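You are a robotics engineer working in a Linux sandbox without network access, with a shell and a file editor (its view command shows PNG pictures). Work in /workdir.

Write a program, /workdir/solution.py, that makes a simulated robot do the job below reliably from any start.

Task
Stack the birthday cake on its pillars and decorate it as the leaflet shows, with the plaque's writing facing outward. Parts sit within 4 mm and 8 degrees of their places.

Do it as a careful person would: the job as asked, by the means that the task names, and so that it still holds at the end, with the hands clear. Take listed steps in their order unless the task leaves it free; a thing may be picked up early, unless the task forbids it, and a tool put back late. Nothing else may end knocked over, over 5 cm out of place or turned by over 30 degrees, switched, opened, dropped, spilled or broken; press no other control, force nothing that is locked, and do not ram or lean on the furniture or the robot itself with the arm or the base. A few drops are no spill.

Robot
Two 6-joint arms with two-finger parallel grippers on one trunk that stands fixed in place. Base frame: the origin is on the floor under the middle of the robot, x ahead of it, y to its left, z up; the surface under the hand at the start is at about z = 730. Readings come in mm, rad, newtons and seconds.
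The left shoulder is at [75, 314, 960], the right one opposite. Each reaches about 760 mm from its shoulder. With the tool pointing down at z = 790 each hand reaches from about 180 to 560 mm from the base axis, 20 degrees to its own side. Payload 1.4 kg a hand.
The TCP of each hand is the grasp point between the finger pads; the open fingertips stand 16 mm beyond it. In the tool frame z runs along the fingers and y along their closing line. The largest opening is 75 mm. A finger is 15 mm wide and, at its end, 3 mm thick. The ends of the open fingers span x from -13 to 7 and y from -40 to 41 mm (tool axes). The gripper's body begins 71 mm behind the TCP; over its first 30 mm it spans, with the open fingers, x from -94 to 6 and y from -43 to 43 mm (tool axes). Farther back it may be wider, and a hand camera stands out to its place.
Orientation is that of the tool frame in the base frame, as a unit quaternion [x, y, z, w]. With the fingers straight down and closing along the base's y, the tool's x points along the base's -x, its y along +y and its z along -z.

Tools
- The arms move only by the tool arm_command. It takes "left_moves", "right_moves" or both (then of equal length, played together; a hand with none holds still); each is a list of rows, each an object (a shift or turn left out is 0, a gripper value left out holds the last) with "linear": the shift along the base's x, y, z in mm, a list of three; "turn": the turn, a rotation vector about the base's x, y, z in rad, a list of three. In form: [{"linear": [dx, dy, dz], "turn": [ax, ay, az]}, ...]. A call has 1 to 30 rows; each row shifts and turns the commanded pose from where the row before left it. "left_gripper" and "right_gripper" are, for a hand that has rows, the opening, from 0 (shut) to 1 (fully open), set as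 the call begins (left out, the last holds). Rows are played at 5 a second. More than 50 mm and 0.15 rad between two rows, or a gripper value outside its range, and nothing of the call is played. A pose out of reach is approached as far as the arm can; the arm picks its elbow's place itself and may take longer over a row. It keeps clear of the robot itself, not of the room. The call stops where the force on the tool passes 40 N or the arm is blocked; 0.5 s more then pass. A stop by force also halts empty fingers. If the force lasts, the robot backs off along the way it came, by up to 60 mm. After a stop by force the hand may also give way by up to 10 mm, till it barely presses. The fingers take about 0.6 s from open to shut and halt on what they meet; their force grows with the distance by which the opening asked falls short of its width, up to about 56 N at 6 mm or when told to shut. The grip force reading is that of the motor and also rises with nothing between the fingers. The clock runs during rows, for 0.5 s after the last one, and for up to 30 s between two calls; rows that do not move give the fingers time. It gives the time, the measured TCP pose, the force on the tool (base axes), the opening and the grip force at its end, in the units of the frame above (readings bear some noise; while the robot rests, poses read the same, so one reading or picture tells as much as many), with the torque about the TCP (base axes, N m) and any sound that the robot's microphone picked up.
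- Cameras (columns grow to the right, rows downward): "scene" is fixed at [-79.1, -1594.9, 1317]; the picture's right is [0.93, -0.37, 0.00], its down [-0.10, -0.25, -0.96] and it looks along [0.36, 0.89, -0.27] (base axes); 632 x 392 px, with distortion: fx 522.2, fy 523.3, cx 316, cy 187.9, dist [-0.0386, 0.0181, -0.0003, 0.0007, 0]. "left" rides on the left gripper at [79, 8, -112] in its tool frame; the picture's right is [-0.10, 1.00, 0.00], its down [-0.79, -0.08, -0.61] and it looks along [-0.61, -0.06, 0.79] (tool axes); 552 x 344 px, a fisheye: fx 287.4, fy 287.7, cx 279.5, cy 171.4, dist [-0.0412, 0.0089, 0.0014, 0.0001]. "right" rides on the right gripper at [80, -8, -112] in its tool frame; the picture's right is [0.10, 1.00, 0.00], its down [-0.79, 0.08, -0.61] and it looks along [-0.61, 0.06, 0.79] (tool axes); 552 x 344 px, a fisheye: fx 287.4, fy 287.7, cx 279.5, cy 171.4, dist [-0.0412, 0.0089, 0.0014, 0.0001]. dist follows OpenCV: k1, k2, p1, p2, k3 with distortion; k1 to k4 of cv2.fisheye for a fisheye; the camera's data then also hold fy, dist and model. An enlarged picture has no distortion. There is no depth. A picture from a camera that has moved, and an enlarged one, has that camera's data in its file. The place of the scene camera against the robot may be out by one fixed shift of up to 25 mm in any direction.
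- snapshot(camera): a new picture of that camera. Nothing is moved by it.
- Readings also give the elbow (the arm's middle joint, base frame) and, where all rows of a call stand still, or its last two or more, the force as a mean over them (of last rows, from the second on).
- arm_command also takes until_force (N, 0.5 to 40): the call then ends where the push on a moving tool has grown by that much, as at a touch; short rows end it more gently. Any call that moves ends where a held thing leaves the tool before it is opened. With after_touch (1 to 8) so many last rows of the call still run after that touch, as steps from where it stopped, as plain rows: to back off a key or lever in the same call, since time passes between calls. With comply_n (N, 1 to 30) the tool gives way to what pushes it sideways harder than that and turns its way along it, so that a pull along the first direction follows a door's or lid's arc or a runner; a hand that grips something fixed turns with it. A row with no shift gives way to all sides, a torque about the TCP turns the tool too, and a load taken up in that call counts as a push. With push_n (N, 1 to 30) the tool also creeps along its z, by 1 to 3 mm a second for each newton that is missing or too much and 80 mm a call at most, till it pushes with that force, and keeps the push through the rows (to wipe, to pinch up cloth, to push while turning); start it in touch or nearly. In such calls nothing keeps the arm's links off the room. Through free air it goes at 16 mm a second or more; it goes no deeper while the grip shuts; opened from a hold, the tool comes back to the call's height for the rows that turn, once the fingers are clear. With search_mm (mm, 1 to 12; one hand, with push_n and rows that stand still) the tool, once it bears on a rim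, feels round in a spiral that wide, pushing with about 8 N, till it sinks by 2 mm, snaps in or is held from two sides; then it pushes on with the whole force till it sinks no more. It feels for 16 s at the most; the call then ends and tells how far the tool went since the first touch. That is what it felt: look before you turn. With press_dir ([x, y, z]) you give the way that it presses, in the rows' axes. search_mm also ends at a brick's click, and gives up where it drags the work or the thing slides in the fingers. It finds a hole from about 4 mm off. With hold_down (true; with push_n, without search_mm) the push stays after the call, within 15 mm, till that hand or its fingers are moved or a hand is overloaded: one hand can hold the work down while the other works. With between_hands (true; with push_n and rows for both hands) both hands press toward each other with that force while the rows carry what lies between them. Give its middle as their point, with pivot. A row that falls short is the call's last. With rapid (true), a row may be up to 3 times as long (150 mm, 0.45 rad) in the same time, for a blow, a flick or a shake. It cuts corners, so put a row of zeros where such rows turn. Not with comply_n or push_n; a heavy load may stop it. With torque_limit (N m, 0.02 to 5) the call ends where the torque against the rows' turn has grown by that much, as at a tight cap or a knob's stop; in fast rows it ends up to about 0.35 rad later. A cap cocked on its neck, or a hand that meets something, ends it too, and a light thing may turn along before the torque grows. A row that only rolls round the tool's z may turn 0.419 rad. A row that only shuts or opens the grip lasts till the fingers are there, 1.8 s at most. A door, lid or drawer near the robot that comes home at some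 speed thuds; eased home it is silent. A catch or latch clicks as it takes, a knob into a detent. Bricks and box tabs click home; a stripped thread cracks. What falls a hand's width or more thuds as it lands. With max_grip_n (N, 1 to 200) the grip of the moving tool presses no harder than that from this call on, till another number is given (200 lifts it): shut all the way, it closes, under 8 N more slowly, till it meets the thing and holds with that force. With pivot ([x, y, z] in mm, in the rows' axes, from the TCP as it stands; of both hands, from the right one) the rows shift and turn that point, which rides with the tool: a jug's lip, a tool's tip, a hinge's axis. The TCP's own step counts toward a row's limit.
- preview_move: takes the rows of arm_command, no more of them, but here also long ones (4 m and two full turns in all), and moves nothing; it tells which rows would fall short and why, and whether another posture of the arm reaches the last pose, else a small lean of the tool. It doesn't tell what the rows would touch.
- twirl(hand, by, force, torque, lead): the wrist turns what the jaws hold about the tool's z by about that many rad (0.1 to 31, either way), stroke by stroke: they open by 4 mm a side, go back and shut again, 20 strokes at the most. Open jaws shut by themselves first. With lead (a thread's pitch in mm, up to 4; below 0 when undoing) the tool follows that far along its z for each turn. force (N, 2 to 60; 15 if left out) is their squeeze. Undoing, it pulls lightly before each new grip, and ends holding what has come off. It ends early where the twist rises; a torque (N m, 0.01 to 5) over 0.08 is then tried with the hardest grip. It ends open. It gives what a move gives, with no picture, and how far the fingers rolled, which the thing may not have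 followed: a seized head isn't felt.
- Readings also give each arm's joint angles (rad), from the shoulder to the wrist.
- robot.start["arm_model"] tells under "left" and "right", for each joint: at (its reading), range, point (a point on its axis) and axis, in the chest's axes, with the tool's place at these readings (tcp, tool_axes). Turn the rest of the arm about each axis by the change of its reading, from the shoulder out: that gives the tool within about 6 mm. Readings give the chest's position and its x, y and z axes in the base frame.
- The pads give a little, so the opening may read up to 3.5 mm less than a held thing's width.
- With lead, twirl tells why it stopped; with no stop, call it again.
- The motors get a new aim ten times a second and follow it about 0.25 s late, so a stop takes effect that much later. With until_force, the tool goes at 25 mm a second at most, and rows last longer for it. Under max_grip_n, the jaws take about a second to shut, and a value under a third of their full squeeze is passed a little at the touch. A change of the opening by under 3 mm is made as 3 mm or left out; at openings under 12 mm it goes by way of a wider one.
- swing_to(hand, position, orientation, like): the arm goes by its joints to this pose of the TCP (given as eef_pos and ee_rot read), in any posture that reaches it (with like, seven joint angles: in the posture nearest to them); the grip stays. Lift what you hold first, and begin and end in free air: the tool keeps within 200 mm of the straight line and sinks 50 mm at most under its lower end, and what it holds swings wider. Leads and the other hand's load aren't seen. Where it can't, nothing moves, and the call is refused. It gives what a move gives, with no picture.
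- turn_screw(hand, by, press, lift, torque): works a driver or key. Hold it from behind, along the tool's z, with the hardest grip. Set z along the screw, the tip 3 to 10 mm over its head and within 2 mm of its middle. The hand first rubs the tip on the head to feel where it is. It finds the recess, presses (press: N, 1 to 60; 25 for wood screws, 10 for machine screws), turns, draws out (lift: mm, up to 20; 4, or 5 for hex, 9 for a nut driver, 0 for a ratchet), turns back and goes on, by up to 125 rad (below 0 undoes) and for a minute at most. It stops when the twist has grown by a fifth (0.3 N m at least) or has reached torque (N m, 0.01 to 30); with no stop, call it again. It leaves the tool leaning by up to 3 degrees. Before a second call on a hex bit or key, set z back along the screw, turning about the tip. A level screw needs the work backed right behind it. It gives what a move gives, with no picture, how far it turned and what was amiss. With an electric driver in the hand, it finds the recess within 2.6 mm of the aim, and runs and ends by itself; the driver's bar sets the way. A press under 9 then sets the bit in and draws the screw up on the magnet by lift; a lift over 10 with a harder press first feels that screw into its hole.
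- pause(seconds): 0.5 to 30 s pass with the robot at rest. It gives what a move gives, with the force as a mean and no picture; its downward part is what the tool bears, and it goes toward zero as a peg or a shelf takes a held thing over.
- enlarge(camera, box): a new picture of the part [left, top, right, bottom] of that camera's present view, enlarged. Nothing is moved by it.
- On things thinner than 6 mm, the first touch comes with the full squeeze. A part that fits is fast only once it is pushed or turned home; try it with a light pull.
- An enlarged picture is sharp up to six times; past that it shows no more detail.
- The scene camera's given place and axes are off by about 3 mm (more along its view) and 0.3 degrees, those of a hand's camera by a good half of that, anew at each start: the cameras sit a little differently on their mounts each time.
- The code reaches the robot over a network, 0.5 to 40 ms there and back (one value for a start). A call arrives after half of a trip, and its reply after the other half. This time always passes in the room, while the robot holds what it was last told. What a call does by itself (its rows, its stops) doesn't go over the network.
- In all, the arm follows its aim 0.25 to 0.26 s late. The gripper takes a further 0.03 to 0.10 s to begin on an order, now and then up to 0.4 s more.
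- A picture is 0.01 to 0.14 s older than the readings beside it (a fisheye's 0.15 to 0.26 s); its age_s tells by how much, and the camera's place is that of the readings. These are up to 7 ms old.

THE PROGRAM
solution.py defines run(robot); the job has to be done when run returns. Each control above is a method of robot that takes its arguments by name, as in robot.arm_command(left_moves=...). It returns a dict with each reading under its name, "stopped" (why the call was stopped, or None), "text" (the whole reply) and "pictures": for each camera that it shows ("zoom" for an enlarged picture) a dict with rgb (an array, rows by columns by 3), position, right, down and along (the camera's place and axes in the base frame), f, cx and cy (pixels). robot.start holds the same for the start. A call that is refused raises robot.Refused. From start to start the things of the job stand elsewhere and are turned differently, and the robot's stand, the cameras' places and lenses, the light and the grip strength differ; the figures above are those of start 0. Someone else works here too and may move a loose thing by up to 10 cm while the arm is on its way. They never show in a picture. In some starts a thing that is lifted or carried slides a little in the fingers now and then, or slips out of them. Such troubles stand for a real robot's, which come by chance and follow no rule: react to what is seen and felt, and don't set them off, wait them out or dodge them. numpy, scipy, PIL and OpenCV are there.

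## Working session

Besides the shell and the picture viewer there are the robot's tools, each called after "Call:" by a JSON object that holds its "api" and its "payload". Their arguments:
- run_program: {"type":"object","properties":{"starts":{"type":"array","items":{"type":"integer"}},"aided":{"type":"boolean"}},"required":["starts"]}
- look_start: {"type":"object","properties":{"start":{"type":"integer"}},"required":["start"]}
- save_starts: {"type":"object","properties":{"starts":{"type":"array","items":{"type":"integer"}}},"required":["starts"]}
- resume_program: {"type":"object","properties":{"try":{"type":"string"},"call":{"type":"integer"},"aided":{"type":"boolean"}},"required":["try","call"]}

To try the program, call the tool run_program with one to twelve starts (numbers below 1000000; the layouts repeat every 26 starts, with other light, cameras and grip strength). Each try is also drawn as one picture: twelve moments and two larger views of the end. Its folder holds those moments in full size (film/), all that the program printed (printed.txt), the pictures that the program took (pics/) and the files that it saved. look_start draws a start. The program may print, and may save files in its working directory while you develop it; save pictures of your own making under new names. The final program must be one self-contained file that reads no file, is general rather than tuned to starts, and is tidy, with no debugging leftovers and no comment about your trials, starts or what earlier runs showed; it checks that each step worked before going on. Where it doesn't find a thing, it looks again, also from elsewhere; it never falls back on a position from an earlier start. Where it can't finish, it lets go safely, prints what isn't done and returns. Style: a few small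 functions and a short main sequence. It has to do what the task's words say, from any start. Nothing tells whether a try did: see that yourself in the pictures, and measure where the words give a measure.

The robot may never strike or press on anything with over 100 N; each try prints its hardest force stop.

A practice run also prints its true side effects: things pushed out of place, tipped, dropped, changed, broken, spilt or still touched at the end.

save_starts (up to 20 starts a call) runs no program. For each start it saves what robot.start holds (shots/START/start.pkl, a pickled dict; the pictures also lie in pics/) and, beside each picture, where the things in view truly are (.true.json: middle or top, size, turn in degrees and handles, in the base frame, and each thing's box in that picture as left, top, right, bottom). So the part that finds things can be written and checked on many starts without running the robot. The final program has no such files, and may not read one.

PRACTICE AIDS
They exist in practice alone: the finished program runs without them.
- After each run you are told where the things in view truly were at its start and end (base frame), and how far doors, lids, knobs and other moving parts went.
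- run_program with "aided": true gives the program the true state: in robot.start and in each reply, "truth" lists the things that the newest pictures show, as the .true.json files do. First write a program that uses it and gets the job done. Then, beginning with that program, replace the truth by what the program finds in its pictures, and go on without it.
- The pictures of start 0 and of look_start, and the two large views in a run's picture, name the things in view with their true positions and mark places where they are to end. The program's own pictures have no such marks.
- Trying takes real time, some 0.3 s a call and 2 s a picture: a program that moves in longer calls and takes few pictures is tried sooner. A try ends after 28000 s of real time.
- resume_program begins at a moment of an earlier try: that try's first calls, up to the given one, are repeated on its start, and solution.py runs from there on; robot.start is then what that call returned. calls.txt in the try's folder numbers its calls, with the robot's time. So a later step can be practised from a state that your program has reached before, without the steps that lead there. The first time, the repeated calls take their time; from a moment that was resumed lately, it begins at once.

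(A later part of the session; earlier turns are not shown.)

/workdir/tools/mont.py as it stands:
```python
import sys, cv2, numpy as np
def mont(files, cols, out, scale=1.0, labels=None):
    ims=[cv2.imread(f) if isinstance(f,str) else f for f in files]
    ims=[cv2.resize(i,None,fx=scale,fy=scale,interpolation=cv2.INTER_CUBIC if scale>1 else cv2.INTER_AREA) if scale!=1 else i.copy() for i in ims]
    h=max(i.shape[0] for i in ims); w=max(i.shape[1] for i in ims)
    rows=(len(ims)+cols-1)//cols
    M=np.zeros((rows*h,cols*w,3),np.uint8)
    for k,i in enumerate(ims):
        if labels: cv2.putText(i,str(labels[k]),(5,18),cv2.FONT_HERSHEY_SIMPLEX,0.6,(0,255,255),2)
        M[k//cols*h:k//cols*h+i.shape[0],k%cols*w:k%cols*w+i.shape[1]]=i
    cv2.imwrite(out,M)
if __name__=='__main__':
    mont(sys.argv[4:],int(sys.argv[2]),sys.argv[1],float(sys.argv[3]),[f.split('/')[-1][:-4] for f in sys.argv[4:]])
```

```bash
cd /workdir; cat src/5_world.py src/6_parts.py
```

```text
# ---------------------------------------------------------------- the bench

class Bench:
    """Both arms and all things, at first with only a rough idea of where these stand."""

    def __init__(self, robot):
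        self.belief = Belief()
        self.left, self.right = Arm(robot, "left", self.belief), Arm(robot, "right", self.belief)
        self.things, self.found = [], set()
        furniture = [box([150, 1200], [-900, 700], [TABLE, 690]), box([-150, 150], [-440, 440], [820, 900])]
        self.room = self.add("room", ([Solid(piece) for piece in furniture], []), None, (0, 0, 0), [0] * 6)
        self.cake = self.add("large tier", large_tier(), None, (610, -10, TABLE + 90), LOST)
        self.stand = self.add("stand", ([Solid(lathe([(0, 63), (-55, 63)]))], []), None, (520, -270, TABLE + 55), LOST)
        self.tier = self.add("small tier", small_tier(), self.stand, -PLATE_BOTTOM * UP, SEATED)
        self.block = self.add("block", ([Solid(box([-57, 57], [-58, 58], [0, -49]))], []), None, (480, -450, TABLE + 49), LOST)
        self.pillars = [self.add("pillar", pillar(), self.block, (x, y, 0), SEATED) for x, y in ((-28, -30), (28, 30), (28, -30))]
        self.plaque = self.add("plaque", plaque(), self.block, (-28, 30, 2), SEATED)
        self.tray = self.add("tray", ([Solid(box([-76, 76], [-130, 130], [0, -31.5]))], []), None, (510, 290, TABLE + 31.5), LOST)
        models = {"pink rose": rose("pink"), "yellow rose": rose("yellow"), "crown": crown(), "candle": candle()}
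        for k, name in enumerate(TRAY):
            self.add(name, models[name], self.tray, (50.7 * (k // 5 - 1), 52 * (2 - k % 5), 0), SEATED)
        self.found.add(self.room)

    def add(self, name, model, parent, place, sigma):
        self.things.append(Thing(self.belief, name, *model).put(parent, frame(place), sigma))
        return self.things[-1]

    def group(self, root):
        """The thing and all that stands on it."""
        return [root] + [member for thing in self.things if thing.parent is root for member in self.group(thing)]

    def standing(self, *but):
        return [thing for root in self.found for thing in self.group(root) if thing not in but]

    def obstacles(self):
        return self.standing() + [thing for arm in (self.left, self.right) for thing in arm.body + self.group(arm)[1:]]


class Clearance:
    """Tells how far a hand, with its arm and its load, would be from the things round it."""

    def __init__(self, bench, arm, width=None, but=(), load=()):
        other = bench.left if arm is bench.right else bench.right
        self.things = bench.standing(*but) + other.body + [other.camera] + bench.group(other)[1:]
        self.arm, self.around = arm, [(s, t.pose()) for t in self.things for s in t.solids if s.planes is not None]
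        self.centres = np.array([apply(T, solid.centre) for solid, T in self.around])
        self.radii = np.array([solid.radius for solid, _ in self.around])
        half = (arm.width if width is None else width) / 2
        self.hand = [(s, frame([0, y, 0])) for t, y in zip(arm.body + [arm.camera], (half, -half, 0, 0)) for s in t.solids]
        self.hand += [(s, inv(arm.pose()) @ t.pose()) for t in load for s in t.solids if s.planes is not None]

    def at(self, q, most=30.0):
        T, joints, _ = self.arm.chain(q + self.arm.error())
        links, gap = np.r_[np.linspace(joints[4], joints[3], 3), np.linspace(joints[3], joints[2], 6)[1:]], most
        for solid, pose in ((solid, T @ on_tool) for solid, on_tool in self.hand):
            for k in np.flatnonzero(norm(self.centres - apply(pose, solid.centre), axis=1) < self.radii + solid.radius + gap):
                other, relative = self.around[k][0], inv(self.around[k][1]) @ pose
                gap = min(gap, other.distance(apply(relative, solid.points)).min(),
                          solid.distance(apply(inv(relative), other.points)).min())
        for k in np.flatnonzero(norm(self.centres - links[:, None], axis=2).min(0) < self.radii + 45 + gap):
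            gap = min(gap, self.around[k][0].distance(apply(inv(self.around[k][1]), links)).min() - 45)
        return gap

    def along(self, path, most=30.0):
        return -np.inf if path is None else min(self.at(q, most) for q in path)


def travel(bench, arm, goal):
    """Take the hand to the goal by the lowest arch that is clear of everything."""
    room, start = Clearance(bench, arm, load=bench.group(arm)[1:]), arm.pose()
    ends = [arm.q, arm.posture(goal)]
    if ends[1] is None:
        raise Trouble(f"the {arm.side} arm cannot reach")
    wanted, best = min(22.0, room.along(ends) - 1), (-np.inf, None)
    for height in [0, *np.arange(min(start[2, 3], goal[2, 3]) + 25, 1150, 25)]:
        poses = [raised(T, height - T[2, 3]) for T in (start, goal) if height > T[2, 3] + 5] + [goal]
        path = arm.line(poses, 25)
        if path is not None:
            middle = [q for q in path if min(norm(arm.fk(q)[:2, 3] - arm.fk(end)[:2, 3]) for end in ends) > 20]
            gap = min(room.along(path) + 22 - wanted, room.along(middle) if middle else 30)
            best = max(best, (gap, poses), key=lambda item: item[0])
            if gap >= 22:
                break
    if best[0] < 8:
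        raise Trouble(f"no clear way for the {arm.side} arm")
    arm.move(*best[1])


def park(bench, arm):
    side = 1 if arm is bench.left else -1
    travel(bench, arm, frame([270, 430 * side, 990], pointing(30 * side, 5)))


def look(bench, arm, things, point=None, half=None):
    """Take a picture and fit the belief to these things in it. Returns how well each one fits."""
    return track(View(arm, point, half), things, bench.obstacles(), bench.belief.save())


def viewpoint(point, azimuth, pitch, distance, lean=22):
    """The tool pose from which the hand's camera sees the point in the free half of its picture."""
    R = pointing(azimuth, pitch)
    return frame(point - R @ (distance * rot([0, -np.radians(lean), 0])[:, 2] + [79, 0, -112]), R)


def recognise(bench, view, root, span=150, swing=0.63):
    """Seek a thing, with all that stands on it, anywhere near its believed place in the picture."""
    group, prior = bench.group(root), bench.belief.save()
    marks = landmarks(view, group)
    for motion in search(view, marks, root.pose()[:3, 3], span, swing):
        if align(view, marks, prior, motion) > 0.6:
            fits = track(view, group, set(bench.obstacles() + group), prior)
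            if fits and np.mean(list(fits.values())) > 0.45:
                return True
        bench.belief.restore(prior)
    return False


def find(bench, arm, root):
    """Find a thing afresh, looking from one place after another."""
    root.put(None, root.pose(), LOST)
    middle = root.pose()[:3, 3]
    for shift in ([0, 0, 0], [-90, 0, 0], [80, 0, 0], [0, 90, 0], [0, -90, 0]):
        point = middle + shift
        for pitch in (15, 25, 35):
            pose = viewpoint(point, arm.azimuth(point), pitch, 400)
            if arm.posture(pose) is not None:
                travel(bench, arm, pose)
                if recognise(bench, View(arm), root, 150, 0.63 if root in (bench.tray, bench.block) else 0.42):
                    bench.found.add(root)
                    return
                break
    raise Trouble(f"the {root.name} was not found")


# ---------------------------------------------------------------- placing parts

def root_of(thing):
    return root_of(thing.parent) if isinstance(thing.parent, Thing) else thing


def watch(bench, arm, root, point, half):
    """Look at a thing and what stands on it, and at the hand's load. Returns how well each fits."""
    for part in bench.group(arm)[1:]:
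        bench.belief.loosen(part.index, [0.3, 0.1, 0.3, 0.004, 0.01, 0.004])
    return look(bench, arm, bench.group(root) + bench.group(arm)[1:], point, half)


def approach(bench, arm, thing, pose):
    """Go to pose(), a pose near the thing, and make sure that the thing still stands where it was."""
    root = root_of(thing)
    for _ in range(3):
        travel(bench, arm, pose())
        bench.belief.loosen(root.index, NUDGED)
        if recognise(bench, View(arm, thing.pose()[:3, 3], 110), root, 25, 0.07):
            return
        find(bench, arm, root)
    raise Trouble(f"the {thing.name} is not to be seen")


def rate(bench, arm, room, pose, rise, sights):
    """How good a tool pose is, from `rise` above it down to it: by its clearance and its view of the sights."""
    q = arm.posture(raised(pose, rise))
    path = None if q is None else arm.line([pose], 25, q)
    if path is None or min(q[2], path[-1][2]) < 0.55:
        return -np.inf
    eye = apply(pose, [80, 0, -112])
    blind = hidden(eye, np.array(sights), room.things, margin=3.0).sum()
    turned = abs(path[-1][5]) + 2 * abs(path[-1][4] - np.pi / 2)
    return room.along([q] + path, 12.0) - 3 * blind - turned


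def choose(bench, arm, part, support, seat):
    """The hand's pitch and its azimuths for taking the part and for setting it in."""
    hold = HOLDS[part.name]
    room, best = Clearance(bench, arm, hold.opening, but=[part]), (-np.inf,)
    for pitch in hold.pitches:
        ends = []
        for T in (part.pose(), support.pose() @ frame(seat)):
            point, yaw = T[:3, 3], np.degrees(np.arctan2(T[1, 0], T[0, 0]))
            azimuths = [yaw] if part is bench.plaque else arm.azimuth(point) + np.arange(-75, 76, 15)
            ends.append(max((rate(bench, arm, room, frame(point + UP * hold.height, pointing(azimuth, pitch)),
                                  hold.pin + 25, [point + UP * 4]), azimuth) for azimuth in azimuths))
        best = max(best, (min(ends[0][0], ends[1][0]), pitch, ends[0][1], ends[1][1]))
        if best[0] > 9:
            break
    print('  choose', part.name, np.round(best, 1))
    if best[0] < 0:
        raise Trouble(f"no way to bring the {part.name} to its place")
    return best[1:]


def grasp(bench, arm, part, azimuth, pitch, force):
    """Shut the fingers on a standing part; from then on the part belongs to the hand."""
    hold, root = HOLDS[part.name], root_of(part)
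    pose = lambda height: frame(apply(part.pose(), UP * hold.height) + UP * height, pointing(azimuth, pitch))
    top = max(solid.points[:, 2].max() for solid in part.solids) - hold.height + 22
    arm.grip(hold.opening)
    approach(bench, arm, part, lambda: pose(top + 25))
    arm.move(pose(top + 5), step=10)
    watch(bench, arm, root, pose(0)[:3, 3], 60)
    arm.settle(pose(top), tries=2)
    arm.move(pose(8), step=8)
    arm.nudge(pose(3), (0, 0, 0))
    watch(bench, arm, root, pose(0)[:3, 3], 50)
    arm.settle(pose(0), tries=3)
    print('  grasp err', difference(arm.pose(), pose(0))[:3])
    arm.grip(0, force)
    arm.grip(0, force)
    print('  width', arm.width)
    if abs(arm.width - hold.width) > 4:
        raise Trouble(f"the {part.name} is not in the fingers")
    on_tool = inv(arm.pose()) @ part.pose()
    on_tool[1, 3] -= apply(on_tool, UP * hold.height)[1]
    part.put(arm, on_tool, [0.7, 0.3, 0.7, 0.01, 0.02, 0.02])


def draw_out(arm, part):
    start, tip = arm.pose(), apply(part.local(), -UP * HOLDS[part.name].pin)
    arm.nudge(raised(start, 6), tip, learn=False)
    arm.move(raised(start, HOLDS[part.name].pin + 4), step=4, learn=False)
    arm.move(raised(start, HOLDS[part.name].pin + 25), step=12)


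def set_in(bench, arm, part, support, seat, azimuth):
    """Bring the held part over its hole, line its pin up and lower it until it sits."""
    pin, root = HOLDS[part.name].pin, root_of(support)
    place = lambda: support.pose() @ frame(seat)
    tip = lambda: apply(part.local(), -UP * pin)

    def pose(height):
        T = raised(place(), height) @ inv(part.local())
        turn = 0 if part is bench.plaque else np.radians(azimuth) - np.arctan2(-T[0, 1], T[1, 1])
        return raised(place(), height) @ frame(R=rot(UP * turn)) @ inv(part.local())

    def miss():
        return apply(inv(place()) @ part.pose(), -UP * pin)

    bench.belief.loosen(part.index, [1, 0.3, 1, 0.02, 0.05, 0.02])
    approach(bench, arm, support, lambda: pose(pin + 30))
    for _ in range(5):
        arm.move(pose(pin + 14), step=8)
        for height in (10, 6, 4, 3, 3, 3, 3):
            fits = watch(bench, arm, root, place()[:3, 3] + UP * 12, 45)
            print('   hover', miss(), round(fits.get(part, 0), 2), round(fits.get(support, 0), 2))
            if miss()[2] < 5.5 and norm(miss()[:2]) < 1.3:
                break
            arm.nudge(pose(pin + height), tip())
        for depth in (2, 7):
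            arm.nudge(pose(pin - depth), tip(), learn=False)
            print('   in', depth, miss())
        watch(bench, arm, root, place()[:3, 3] + UP * 12, 45)
        print('   seen', miss())
        if miss()[2] < -3:
            break
    else:
        raise Trouble(f"the {part.name} does not find its hole")
    for height in [*np.arange(pin - 15, 3, -8), 0, -2]:
        arm.nudge(pose(height), tip(), learn=False)
        print('   down', height, miss(), arm.load(tip()))
    watch(bench, arm, root, place()[:3, 3] + UP * 12, 45)
    print('   seated', miss() + UP * pin)


def let_go(bench, arm, part, support, seat):
    """Open the fingers, lift the hand off and check that the part sits in its place."""
    arm.strain(arm.pose(), np.zeros(3), np.zeros(3))
    arm.grip(HOLDS[part.name].opening)
    on_support = inv(support.pose()) @ part.pose()
    spin = np.arctan2(on_support[1, 0], on_support[0, 0]) * (part is not bench.plaque)
    part.put(support, frame(seat, rot(UP * spin)), [0.3, 0.3, 1.5, 0.015, 0.015, 0.02])
    top = max(solid.points[:, 2].max() for solid in part.solids) - HOLDS[part.name].height + 30
    arm.move(raised(arm.pose(), top), step=8)
    fits = watch(bench, arm, root_of(support), apply(part.pose(), UP * 15), 60)
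    print('  left', round(fits.get(part, 0), 2), bench.belief.x[part.index][:3], np.degrees(bench.belief.x[part.index][3:]))
```

```bash
cd /workdir; ls /tmp/*.py; cat /tmp/cradle.py /tmp/run1.py /tmp/run2.py; cat tools/log.py tools/res.py tools/dev.py tools/offb.py; ls runs
```

```text
/tmp/b.py
/tmp/ch.py
/tmp/cr.py
/tmp/cradle.py
/tmp/drag.py
/tmp/e.py
/tmp/fit.py
/tmp/fit2.py
/tmp/kp.py
/tmp/plate.py
/tmp/r1.py
/tmp/r2.py
/tmp/r3.py
/tmp/run1.py
/tmp/run2.py
/tmp/survey.py
/tmp/t.py
/tmp/t1.py
/tmp/t2.py
/tmp/t3.py
/tmp/t4.py
/tmp/t5.py
/tmp/t6.py
/tmp/t7.py
/tmp/t8.py


def haul(holds, motions):
    """holds: arm -> (tool pose, contact point on the tool, force). The motions move all those poses in turn."""
    plans = {}
    for arm, (T, point, force) in holds.items():
        q, plans[arm] = arm.q, []
        way = getattr(arm, 'way', np.zeros(6))
        for k, M in enumerate(motions):
            last, q = q, arm.joints(M @ T, q)
            if q is None:
                raise Trouble(f"the {arm.side} arm cannot reach")
            way = np.clip(way + (q - last) / 0.005, -1, 1)
            J = arm.jacobian(q + arm.error(), apply(M @ T, point))[:3]
            lead = arm.sag + 0.85 * way * arm.play + J.T @ force / arm.STIFFNESS
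            share = min(1, (k + 1) / 4)
            plans[arm].append(q + share * lead + (1 - share) * (arm.command - arm.q))
        arm.way = way
        plans[arm] += plans[arm][-1:] * 2
    drive(plans)

def shifts(a, b, step=6):
    return [frame(p) for p in np.linspace(a, b, max(4, int(norm(np.subtract(a, b)) / step)) + 1)[1:]]

def lag(a):
    return difference(a.fk(a.command), a.fk(a.q))[:3]

def bearing(v):
    return np.degrees(np.arctan2(v[1], v[0]))

def pull_tier(bench, goal):
    arm, tier, point = bench.right, bench.tier, np.array([5, 0, 1.])
    arm.grip(70)
    def pose(gap, pitch):
        c = tier.pose()[:3, 3]; away = bearing(c - goal); R = pointing(away, pitch)
        return frame(c + polar(np.sqrt(61.5 ** 2 - 35 ** 2) + gap, away, -3) - R @ point, R)
    pitch = next(p for p in range(15, 50, 5) if (q := arm.posture(raised(pose(10, p), 30))) is not None and q[2] > 0.7)
    approach(bench, arm, tier, lambda: raised(pose(10, pitch), 30))
    arm.move(pose(8, pitch), step=8)
    look(bench, arm, [tier], apply(tier.pose(), -10 * UP), 90)
    print('pitch', pitch, 'err', difference(arm.pose(), pose(0, pitch))[:3], truth(arm.robot, 'small', 'right'))
    for _ in range(6):
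        way = (goal - tier.pose()[:3, 3]) * [1, 1, 0]
        if norm(way) < 10: break
        u = way / norm(way); T = pose(0, pitch); start = arm.pose()
        force = 3.5 * (u - UP * np.tan(np.radians(pitch)))
        off = (start[:3, 3] - T[:3, 3])
        haul({arm: (T, point, force)}, shifts(off, 0 * off, 2) + shifts(0 * u, u * min(norm(way), 60), 5))
        moved = (arm.pose()[:3, 3] - T[:3, 3])
        bench.stand.put(None, frame(moved * [1, 1, 0]) @ bench.stand.pose(), [4, 4, 0.3, 0, 0, 0.06])
        fits = look(bench, arm, [tier], apply(tier.pose(), -10 * UP), 90)
        print('pulled', moved, 'lag', lag(arm), 'load', arm.load(point), [float(round(v,2)) for v in fits.values()], tier.pose()[:3, 3], round(bearing(tier.pose()[:3, 0])), truth(arm.robot, 'small', 'right'))
    arm.move(frame(polar(10, bearing(-u), 5)) @ arm.pose(), step=5)
    arm.move(raised(arm.pose(), 40), step=10)

def cradle_poses(bench, bearing, pitch=55, lean=15, forward=30, width=60, wr=0):
    R = pointing(bearing + 180, pitch)
    cl, cr = np.array([-16.8, 0, 4]), np.array([5, 0, 1.])
    left = frame(polar(np.sqrt(84 ** 2 - width ** 2 / 4), bearing, PLATE_BOTTOM) - R @ cl, R)
    R = Rotation.from_euler("ZYX", [bearing, -lean, 180 - forward], degrees=True).as_matrix()
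    right = frame(polar(84, bearing + 180, PLATE_BOTTOM) - R @ cr, R)
    return {bench.left: (left, cl), bench.right: (right, cr)}
def run(robot):
  try:
    bench=Bench(robot); L,R=bench.left,bench.right; tier=bench.tier
    park(bench,R); find(bench,L,bench.tray); find(bench,L,bench.cake)
    for az_,p_,d_ in ((-20,40,300),(-45,45,260)):
        travel(bench,L,viewpoint(bench.cake.pose()[:3,3],az_,p_,d_)); look(bench,L,[bench.cake])
    park(bench,L)
    find(bench,R,bench.cake); find(bench,R,bench.stand); find(bench,R,bench.block)
    print('block',bench.block.pose()[:3,3],'tier',tier.pose()[:3,3],truth(robot,'small','right'))
    pull_tier(bench,np.array([402,-252,844.]))
    B=140; G=cradle_poses(bench,B)
    pose=lambda a,gap,h=0: frame(tier.pose()[:3,3]+polar(gap,B if a is L else B+180,h))@G[a][0]
    L.grip(60); R.grip(0)
    for a in (R,L):
        print(a.side,a.posture(pose(a,0)),Clearance(bench,a,but=[tier]).at(a.posture(pose(a,0))))
        travel(bench,a,pose(a,20,90)); print(look(bench,a,[tier,bench.cake]).values())
        a.move(pose(a,20,35),step=15); print(look(bench,a,[tier,bench.cake]).values())
        a.move(pose(a,15,0),step=8); print(look(bench,a,[tier],apply(tier.pose(),-40*UP),100).values())
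        a.move(pose(a,5,0),step=5); print(look(bench,a,[tier],apply(tier.pose(),-40*UP),100).values())
        d=difference(a.pose(),pose(a,0)); print(d[:3],np.degrees(d[3:]))
    print('tier',tier.pose()[:3,3],truth(robot,'small','right'))
    mark(bench,'pre')
  finally: dump()
def run(robot):
  try:
    bench=restore(robot); L,R=bench.left,bench.right; tier=bench.tier
    B=140; G=cradle_poses(bench,B); T0={a:frame(tier.pose()[:3,3])@G[a][0] for a in G}
    u={L:-polar(1,B),R:polar(1,B)}
    def go(h0,h,sq,w,out=0):
        haul({a:(frame(-out*u[a])@T0[a],G[a][1],sq*u[a]+w*UP) for a in G},shifts(h0*UP,h*UP,3))
        r=robot.pause(seconds=0.5); s=''
        for a in G:
            c=apply(inv(a.pose()),apply(T0[a],G[a][1])); f=np.array(r[a.side+'_mean force']); d=a.pose()[:3,3]-T0[a][:3,3]
            s+=f" edge in tool {c} in {d@u[a]:.1f} z {d[2]:.1f} H {-f@u[a]:.1f} V {-f[2]:.1f} |"
        print(h,sq,w,s,truth(robot,'small','right') if h%8==0 else '')
    go(0,8,0,0,4); go(8,7,1.5,0); go(7,6,3,0)
    for h in range(4,-30,-4): go(h+4,h,3,-1)
  finally: dump()


# ---- development logging
import pickle as _pickle
np.set_printoptions(precision=1, suppress=True, linewidth=200)
exec_dev = None
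SHOTS = []
_track = track
def track(view, things, obstacles, prior, *a, **k):
    fits = _track(view, things, obstacles, prior, *a, **k)
    if fits:
        im = overlay(view, things, obstacles); n = len(SHOTS)
        SHOTS.append(dict(n=n, side=view.arm.side, f=view.f, c=view.c, dist=view.dist, pose=view.pose(), q=view.arm.q, tool=view.arm.pose(), width=view.arm.width,
                          things=[(t.name, t.pose(), fits.get(t), t in things) for t in obstacles], image=cv2.imencode('.png', np.clip(np.exp(view.log) - 7.5, 0, 255).astype(np.uint8))[1]))
        cv2.putText(im, f"{n} " + " ".join(f"{t.name[:2]}{v:.1f}" for t, v in list(fits.items())[:6]), (4, 16), cv2.FONT_HERSHEY_SIMPLEX, 0.5, (0, 255, 255), 1)
        cv2.imwrite(f"ov_{n:03d}.jpg", im)
    return fits
def dump():
    _pickle.dump(SHOTS, open('shots.pkl', 'wb'))
def truth(robot, name, camera='scene'):
    return [(t['centre'], t['yaw'], t['tilt']) for t in robot.snapshot(camera=camera).get('truth', []) if name in t['name']]

def _all(b): return b.things + [t for a in (b.left, b.right) for t in a.body + [a.camera]] + [b.left, b.right]
MARKS = {}
def mark(b, name):
    """checkpoint for resumed tries"""
    robot = b.left.robot; r = robot.pause(seconds=0.5); A = _all(b)
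    start = {k: v for k, v in robot.start.items() if k != 'truth'}
    start['pictures'] = {c: dict(p, rgb=p['rgb'].shape) for c, p in start['pictures'].items()}
    MARKS[name] = dict(clock=r['clock'], start=start, x=b.belief.x.copy(), P=b.belief.P.copy(), found=[A.index(t) for t in b.found],
                 things=[(A.index(t.parent) if t.parent else None, t.base) for t in A[:-2]],
                 arms=[{k: v for k, v in vars(a).items() if k not in ('robot', 'belief', 'camera', 'body')} for a in A[-2:]])
    _pickle.dump(MARKS, open('marks.pkl', 'wb')); print('MARK', name, r['clock'])
def restore(robot):
    import base64, zlib
    s = _pickle.loads(zlib.decompress(base64.b64decode(STATE)))
    for p in s['start']['pictures'].values(): p['rgb'] = np.zeros(p['rgb'], np.uint8)
    robot.start = s['start']; keep = Arm.synchronise; Arm.synchronise = lambda self: None
    b = Bench(robot); Arm.synchronise = keep; A = _all(b)
    b.belief.x, b.belief.P, b.found = s['x'], s['P'], {A[k] for k in s['found']}
    for t, (p, base) in zip(A, s['things']): t.parent, t.base = (None if p is None else A[p]), base
    for a, d in zip(A[-2:], s['arms']): vars(a).update(d)
    return b
# res.py RUNDIR MARK runfile : build a solution that resumes from a mark; prints the call number
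import sys,pickle,glob,zlib,base64
run,name,body=sys.argv[1:4]
s=pickle.load(open(f'runs/{run}/marks.pkl','rb'))[name]
src=''.join(open(f).read() for f in sorted(glob.glob('src/[1-8]_*.py'))+['tools/dev.py','tools/log.py'])
open('solution.py','w').write(src+f'\nSTATE={base64.b64encode(zlib.compress(pickle.dumps(s)))!r}\n'+open(body).read())
calls=[l.split() for l in open(f'runs/{run}/calls.txt') if l.split()[-1]=='pause']
print(run,'call',min(calls,key=lambda l:abs(float(l[1])-s['clock'])),s['clock'])
def overlay(view, things, obstacles, scale=1):
    im = np.clip(np.exp(view.log) - 8, 0, 255)
    im = np.ascontiguousarray(np.clip(im[..., ::-1] * min(2.0, 215 / np.percentile(im, 99)), 0, 255).astype(np.uint8))
    if scale != 1: im = cv2.resize(im, None, fx=scale, fy=scale, interpolation=cv2.INTER_CUBIC)
    px = lambda uv: np.int32(np.round(((uv + 0.5) * scale - 0.5) * 16))
    for t, s, p, n in outlines(view, things, obstacles):
        for uv in view.project(apply(t.pose(), p)): cv2.circle(im, tuple(px(uv)), 10, (0, 255, 0), -1, cv2.LINE_AA, 4)
    return im
import pickle,time,sys,glob,json
exec(''.join(open(f).read() for f in sorted(glob.glob('src/[1-8]_*.py'))+['tools/dev.py']))
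sys.path.insert(0,'tools'); from mont import mont
np.set_printoptions(precision=2,suppress=True,linewidth=200)
class Stub:
    Refused=KeyError
    def __init__(s,start): s.start=start
    def swing_to(s,**k): return s.start
def layout(s):
    """bench with the true layout"""
    d=pickle.load(open(f'shots/{s}/start.pkl','rb')); b=Bench(Stub(d)); th={}
    for c in ('scene','right','left'):
        for t in json.load(open(f'shots/{s}/pics/000_{c}.true.json'))['things']: th[t['name']]=t
    def put(thing,name,z,local=(0,0,0)):
        t=th[name]; R=rot(UP*np.radians(t['yaw']+90)); thing.put(None,frame(np.r_[t['centre'][:2],z]-R@local,R),[0]*6); b.found.add(thing)
    put(b.cake,'large cake tier',820); put(b.stand,'small cake tier',785); put(b.tray,'gold crown',761.5,(0,-52,0))
    return b

class Fake:
    """ideal robot for dry runs"""
    Refused=KeyError
    def __init__(s,start): s.start=start; s.time=0; s.calls=0
    def swing_to(s,**k): raise KeyError
    def snapshot(s,**k): return {}
    enlarge=pause=snapshot
def dry(s):
    """bench whose arms go exactly where they are told"""
    global look,recognise,View,drive
    b=layout(s); b.log=[]
    def send(arm,commands,**o):
        for c in commands:
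            b.log.append((arm,np.array(c)))
        arm.command=arm.q=np.array(commands[-1]); arm.robot.time+=len(commands)*0.2+0.5
        g=o.get(arm.side+'_gripper')
        if g is not None:
            arm.width=75*g; arm.body[0].base,arm.body[1].base=frame([0,arm.width/2,0]),frame([0,-arm.width/2,0])
    def drive(plans,**o):
        for arm,c in plans.items(): send(arm,c,**o)
    for a in (b.left,b.right): a.play=np.full(6,1e-9); a.robot=Fake(a.robot.start); a.STIFFNESS=np.full(6,1e12)
    look=lambda bench,arm,things,*a,**k:{t:1.0 for t in things}
    View=lambda *a,**k:None
    truth={t:t.pose() for t in (b.cake,b.stand,b.tray,b.block)}
    def recognise(bench,view,root,*a,**k):
        if root not in seen: root.put(None,truth[root],[0]*6); seen.add(root)
        return True
    seen=set()
    return b

def decorate(b):
    seats=PILLAR_SEATS+[PLAQUE_SEAT]
    for t,s in zip(b.pillars+[b.plaque],seats): t.put(b.cake,frame(s),[0]*6)
    for c in ('pink','yellow'):
        for t,s in zip([t for t in b.things if t.name==c+' rose'],ROSE_SEATS[c]): t.put(b.cake,frame(s),[0]*6)
002_start1
004_start3
005_start2
006_start8
007_start7
008_start2
009_start4
010_start4
011_start4
011_start9
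012_start4
013_start4
014_start26
014_start27
014_start28
014_start29
014_start30
014_start31
014_start32
014_start33
014_start34
014_start35
014_start36
014_start37
015_start27
015_start29
015_start32
016_start30
017_start29
017_start34
018_start30
018_start33
019_start48
019_start50
020_start38
021_start38
021_start46
022_start38
023_start38
024_start38
025_start38
026_start38
027_start38
028_start29
028_start38
029_start29
029_start38
030_start29
030_start38
031_start29
031_start33
032_start29
033_start29
034_start29
035_start29
```

View /workdir/start0/pics/000_scene.png

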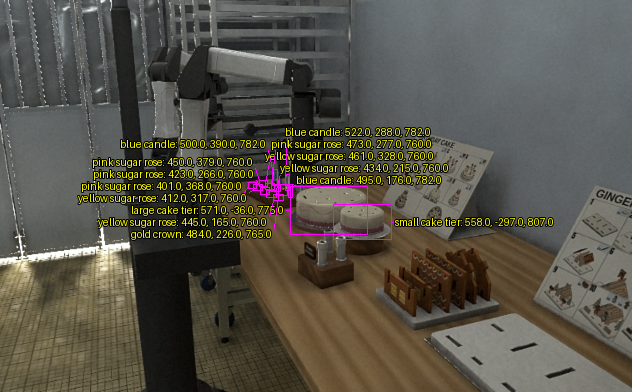

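```bash
cd /workdir; ls view pics | head -80; ls runs/004_start3 runs/004_start3/pics runs/035_start29 runs/033_start29; cat runs/035_start29/printed.txt; cat runs/033_start29/printed.txt; cat runs/032_start29/printed.txt
```

```text
pics:

view:
lag.png
m1.png
m2.png
obs.pkl
r4.png
r7.png
rights.png
t.png
runs/004_start3:
calls.txt
film
film.png
pics
printed.txt
solution.py

runs/004_start3/pics:
000_left.json
000_left.png
000_right.json
000_right.png
000_scene.json
000_scene.png
001_zoom.json
001_zoom.png
002_zoom.json
002_zoom.png
003_zoom.json
003_zoom.png
004_zoom.json
004_zoom.png
005_zoom.json
005_zoom.png
006_zoom.json
006_zoom.png
007_zoom.json
007_zoom.png
008_zoom.json
008_zoom.png
009_zoom.json
009_zoom.png
010_zoom.json
010_zoom.png

runs/033_start29:
calls.txt
film
film.png
pics
printed.txt
solution.py

runs/035_start29:
calls.txt
film
film.png
pics
printed.txt
shots.pkl
solution.py
8 0 0  edge in tool [-19.6  -0.5   9.3] in -6.0 z 0.9 H -0.9 V 1.9 | edge in tool [ 4.8 -0.1  3.2] in -0.3 z 1.8 H 1.2 V 1.9 | [([407.0, -255.0, 807.0], -95.0, 0)]
7 1.5 0  edge in tool [-11.4   0.    7.8] in 0.0 z 6.6 H 2.7 V 1.1 | edge in tool [ 3.9 -3.3  6.9] in -0.7 z 6.8 H 4.0 V -0.1 | 
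6 3 0  edge in tool [-10.1  -0.6   7.4] in 1.1 z 7.4 H 3.4 V 0.5 | edge in tool [ 2.7 -2.   5.2] in 1.0 z 5.1 H 5.5 V -0.0 | 
4 3 -1  edge in tool [-9.4 -0.5  6.5] in 2.2 z 7.5 H 4.8 V -1.9 | edge in tool [ 1.7 -0.7  4.2] in 2.4 z 3.9 H 3.4 V -1.0 | 
0 3 -1  edge in tool [-13.   -0.7   4.1] in 2.1 z 3.1 H 3.4 V -1.4 | edge in tool [ 4.1 -0.1  2.5] in 0.6 z 1.5 H 1.5 V -2.3 | [([408.0, -255.0, 807.0], -96.0, 0)]
-4 3 -1  edge in tool [-14.8  -0.4   2.2] in 2.8 z 0.5 H 2.4 V -1.5 | edge in tool [ 3.5  3.  -2.8] in 2.7 z -4.3 H -0.6 V -1.4 | 
-8 3 -1  edge in tool [-17.6  -0.4  -0.1] in 3.1 z -3.2 H 2.7 V -1.6 | edge in tool [ 3.6  4.9 -5.6] in 3.6 z -7.5 H 1.2 V -1.6 | [([408.0, -255.0, 807.0], -96.0, 0)]
-12 3 -1  edge in tool [-19.2   0.1  -1.4] in 3.3 z -5.3 H 5.5 V -2.9 | edge in tool [  3.7   8.4 -10.6] in 5.1 z -13.4 H 1.5 V -1.2 | 
-16 3 -1  edge in tool [-23.4   1.2  -4.9] in 4.0 z -10.7 H 4.5 V -1.5 | edge in tool [  3.7  11.8 -14.1] in 6.7 z -17.9 H -0.7 V -1.1 | [([408.0, -255.0, 807.0], -96.0, 0)]
-20 3 -1  edge in tool [-26.8   1.2  -7.4] in 4.1 z -14.9 H 2.3 V -1.6 | edge in tool [  3.9  13.5 -16.5] in 7.4 z -20.8 H -0.2 V -1.5 | 
-24 3 -1  edge in tool [-29.1   1.8  -9.1] in 4.4 z -17.8 H 2.1 V -1.4 | edge in tool [  3.9  16.6 -20.7] in 9.2 z -25.6 H -1.6 V -1.2 | [([408.0, -255.0, 807.0], -96.0, 0)]
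-28 3 -1  edge in tool [-31.8   1.4 -11.4] in 4.9 z -21.3 H 1.8 V -1.6 | edge in tool [  4.9  18.  -23.8] in 9.2 z -29.2 H -1.5 V -1.1 | 
clock: 117.1
left_eef_pos: [335.4, -201.3, 813.1]
left_ee_rot: [0.298, 0.824, -0.189, 0.443]
left_wrist_force: [-0.5, -0.8, -3.2]
left_mean force: [-0.46, -0.4, -3.81]
left_moment: [-0.03, 0.07, 0.07]
left_gripper_width: 60.1
left_finger_force: 0.0
left_joint angles: [1.143, 0.796, 0.0, 1.723, -0.346, 1.899, 0.274]
left_elbow: [146.8, 110.0, 1144.9]
right_eef_pos: [475.8, -304.5, 809.0]
right_ee_rot: [0.398, 0.876, 0.261, -0.079]
right_wrist_force: [1.5, -2.1, -2.3]
right_mean force: [2.39, -1.72, -2.65]
right_moment: [-0.05, -0.11, -0.01]
right_gripper_width: 0.0
right_finger_force: 46.4
right_joint angles: [-0.269, 0.918, 0.0, 1.347, 0.958, 1.026, 0.56]
right_elbow: [282.0, -361.1, 1120.1]
0 0.7 0 [0.3 0.  1.6] lag 8 [ 3.3 -3.3 -4.2] | [-1.5 -0.  -2.9] lag 12 [-0.1  1.6 -1.4] | [([407.0, -255.0, 807.0], -95.0, 0)]
0 2 0.8 [ 1.2 -0.5  2.5] lag 16 [ 4.3 -4.4 -3.6] | [-2.9  0.9 -2.5] lag 17 [-1.2  1.8 -0.1] | [([407.0, -254.0, 807.0], -95.0, 0)]
0 3.2 1.8 [ 3.2 -2.7  5.2] lag 27 [ 4.5 -4.6 -2.4] | [-4.3  2.  -1.5] lag 21 [-1.2  2.2  0.7] | [([408.0, -255.0, 807.0], -96.0, 0)]
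6 3.2 2.3 [ 4.  -3.6  8.5] lag 49 [ 0.6 -0.5  2.3] | [-3.9  1.7  2.1] lag 28 [-2.2  1.8  1.9] | [([408.0, -255.0, 807.0], -96.0, 0)]
12 3.2 2.5 [ 3.1 -2.4 11.8] lag 47 [-0.4  0.5  3.6] | [-2.9  1.7  9. ] lag 27 [-2.5  1.8  2.1] | [([407.0, -255.0, 809.0], -96.0, 2)]
20 3.2 2.5 [ 1.8 -2.3 17.8] lag 49 [-1.   1.   4.4] | [-2.5  1.7 16.7] lag 28 [-3.1  1.3  3. ] | [([406.0, -255.0, 813.0], -95.0, 5)]
30 3.2 2.5 [ 1.1 -1.5 26.6] lag 52 [-1.3  1.4  4.9] | [-3.   1.5 26.7] lag 28 [-2.8  0.8  3.5] | [([402.0, -257.0, 819.0], -94.0, 11)]
MARK up 116.1
20 3.2 2.5 [ 5.  -6.9 33.1] lag 18 [ 2.7 -3.6 -0.4] | [-8.1  5.2 28. ] lag 11 [ 0.1  2.  -0.8] | [([412.0, -261.0, 813.0], -96.0, 6)]
10 3.2 2.5 [  9.2 -15.4  39.3] lag 7 [ 2.4 -3.1 -1.9] | [-10.1   7.6  20.6] lag 14 [ 0.1  1.8 -2.1] | [([411.0, -258.0, 807.0], -95.0, 0)]
10 2.8 2.5 [  7.  -12.2  29.3] lag 3 [ 1.1 -1.5 -1.5] | [-9.3  7.9 20.6] lag 9 [ 0.4  1.  -1.8] | [([411.0, -258.0, 807.0], -95.0, 0)]
10 2.4 2.5 [ 5.7 -9.8 26.4] lag 3 [ 1.4 -1.8 -1.4] | [-8.7  7.7 20.3] lag 7 [ 0.6  0.5 -1.5] | [([411.0, -258.0, 807.0], -95.0, 0)]
10 2.0 2.5 [ 5.3 -9.8 25.7] lag 4 [ 1.2 -1.5 -1.4] | [-8.1  7.1 20.3] lag 8 [ 0.8  0.2 -1.6] | [([411.0, -258.0, 807.0], -95.0, 0)]
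10 1.6 2.5 [ 5.2 -9.5 25.5] lag 6 [ 1.2 -1.5 -1.6] | [-7.6  6.5 20.4] lag 9 [ 1.1  0.3 -1.9] | [([411.0, -258.0, 807.0], -95.0, 0)]
10 1.2 2.5 [ 5.2 -9.4 25.3] lag 8 [ 1.1 -1.4 -1.8] | [-6.9  6.7 20.2] lag 10 [ 1.3  0.3 -2. ] | [([411.0, -258.0, 807.0], -95.0, 0)]
0 1 0.5 [  7.  -12.9  23.8] lag 31 [ 2.1 -2.7 -4.3] | [-6.3  6.5 18.9] lag 27 [ 2.   1.4 -6.4] | [([411.0, -258.0, 807.0], -95.0, 0)]
0 0 0 [  5.4 -13.4  22.8] lag 45 [ 1.3 -1.7 -5.9] | [-6.1  6.4 18.3] lag 29 [ 2.8  1.4 -7.3] | [([411.0, -258.0, 807.0], -95.0, 0)]
```

```bash
cd /workdir; python3 -c "
from PIL import Image
import glob
for f in sorted(glob.glob('runs/004_start3/pics/*zoom.png')): print(f, Image.open(f).size)
"; python3 tools/mont.py view/m1.png 4 0.6 runs/004_start3/pics/00[1-9]_zoom.png runs/004_start3/pics/010_zoom.png; ls runs/033_start29/pics runs/033_start29/film runs/031_start29 runs/031_start29/pics
```

```text
runs/004_start3/pics/001_zoom.png (632, 389)
runs/004_start3/pics/002_zoom.png (632, 389)
runs/004_start3/pics/003_zoom.png (632, 389)
runs/004_start3/pics/004_zoom.png (632, 389)
runs/004_start3/pics/005_zoom.png (632, 389)
runs/004_start3/pics/006_zoom.png (632, 389)
runs/004_start3/pics/007_zoom.png (632, 389)
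runs/004_start3/pics/008_zoom.png (632, 389)
runs/004_start3/pics/009_zoom.png (632, 389)
runs/004_start3/pics/010_zoom.png (632, 389)
runs/031_start29:
calls.txt
film
film.png
marks.pkl
ov_000.jpg
ov_001.jpg
ov_002.jpg
ov_003.jpg
ov_004.jpg
ov_005.jpg
ov_006.jpg
ov_007.jpg
ov_008.jpg
ov_009.jpg
ov_010.jpg
ov_011.jpg
ov_012.jpg
ov_013.jpg
ov_014.jpg
ov_015.jpg
ov_016.jpg
ov_017.jpg
ov_018.jpg
ov_019.jpg
ov_020.jpg
ov_021.jpg
pics
printed.txt
shots.pkl
solution.py

runs/031_start29/pics:
000_left.json
000_left.png
000_right.json
000_right.png
000_scene.json
000_scene.png
006_left.json
006_left.png
009_left.json
009_left.png
011_left.json
011_left.png
014_left.json
014_left.png
018_right.json
018_right.png
021_right.json
021_right.png
023_right.json
023_right.png
024_right.json
024_right.png
028_zoom.json
028_zoom.png
031_zoom.json
031_zoom.png
032_right.json
032_right.png
034_zoom.json
034_zoom.png
035_right.json
035_right.png
038_zoom.json
038_zoom.png
039_right.json
039_right.png
041_zoom.json
041_zoom.png
042_right.json
042_right.png
045_zoom.json
045_zoom.png
046_right.json
046_right.png
048_zoom.json
048_zoom.png
049_right.json
049_right.png
057_right.json
057_right.png
060_right.json
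060_right.png
062_zoom.json
062_zoom.png
064_zoom.json
064_zoom.png
067_left.json
067_left.png
069_left.json
069_left.png
072_zoom.json
072_zoom.png
074_zoom.json
074_zoom.png
075_right.json
075_right.png

runs/033_start29/film:
00_102s.png
01_102s.png
02_108s.png
03_108s.png
04_108s.png
05_108s.png
06_115s.png
07_115s.png
08_115s.png
09_115s.png
10_117s.png
11_117s.png

runs/033_start29/pics:
099_zoom.json
099_zoom.png
```

View /workdir/view/m1.png

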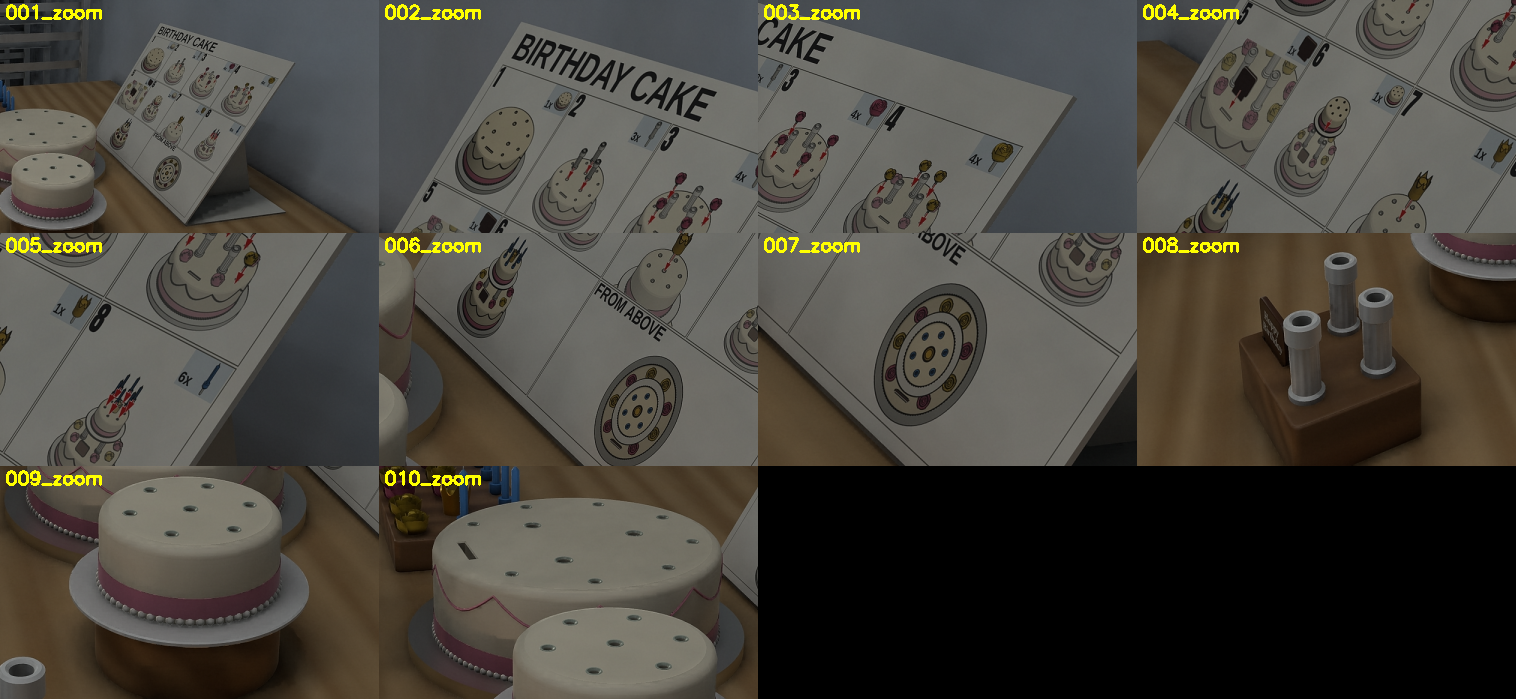

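```bash
cd /workdir; python3 tools/mont.py view/m1.png 3 0.9 runs/031_start29/ov_01[6-9].jpg runs/031_start29/ov_02[01].jpg runs/033_start29/pics/099_zoom.png runs/033_start29/film/02_108s.png runs/035_start29/film/11*.png; cat runs/031_start29/printed.txt
```

```text
block [ 392.2 -439.2  779.1] tier [ 574.6 -293.3  843.9] [([564.0, -293.0, 807.0], -94.0, 0)]
pitch 30 err [ 8.6 -3.2  1.4] [([564.0, -293.0, 807.0], -94.0, 0)]
pulled [-55.5  10.7  -3.7] lag [-32.6   8.   -9.1] load [-4.8  1.   1.1] [0.69] [ 523.5 -277.   843.9] -4 [([515.0, -281.0, 805.0], -95.0, 2)]
pulled [-52.1  10.5   0.8] lag [-39.3   6.2 -14.6] load [-5.5  1.1  0.7] [0.64] [ 475.4 -265.7  843.8] -4 [([470.0, -269.0, 805.0], -96.0, 2)]
pulled [-51.2   8.8   0.7] lag [-40.8   5.  -14. ] load [-6.1  1.   1.7] [0.65] [ 429.6 -255.9  843.8] -4 [([425.0, -258.0, 805.0], -96.0, 2)]
pulled [-18.    1.5   3. ] lag [-42.6   3.9 -15.2] load [-6.   0.9  1.1] [0.68] [ 415.8 -253.8  843.7] -4 [([412.0, -255.0, 805.0], -95.0, 2)]
pulled [-6.9  0.9  2. ] lag [-39.5   4.  -13.4] load [-5.3  0.9  0.7] [0.69] [ 410.4 -252.7  843.6] -4 [([407.0, -254.0, 805.0], -95.0, 2)]
right [-0.3  1.   1.4  0.9  1.   0.6] 16.107848863614855
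dict_values([np.float64(0.6545454545454545), np.float64(0.6307692307692307)])
dict_values([np.float64(0.6166666666666667), np.float64(0.6262626262626263)])
dict_values([np.float64(0.6952380952380952)])
dict_values([np.float64(0.6185567010309279)])
[ 1.7 -3.1 -5.5] [ 0.2  0.4 -0.1]
left [ 1.1  0.9  1.7 -0.4  1.9  0.3] 13.059161902272095
dict_values([np.float64(0.7887323943661971), np.float64(0.4090909090909091)])
dict_values([np.float64(0.6071428571428571), np.float64(0.34146341463414637)])
dict_values([np.float64(0.3333333333333333)])
dict_values([np.float64(0.4146341463414634)])
[-3.9  1.8  1. ] [-0.3  0.  -0. ]
tier [ 414.  -252.8  844. ] [([407.0, -255.0, 807.0], -95.0, 0)]
MARK pre 102.5
```

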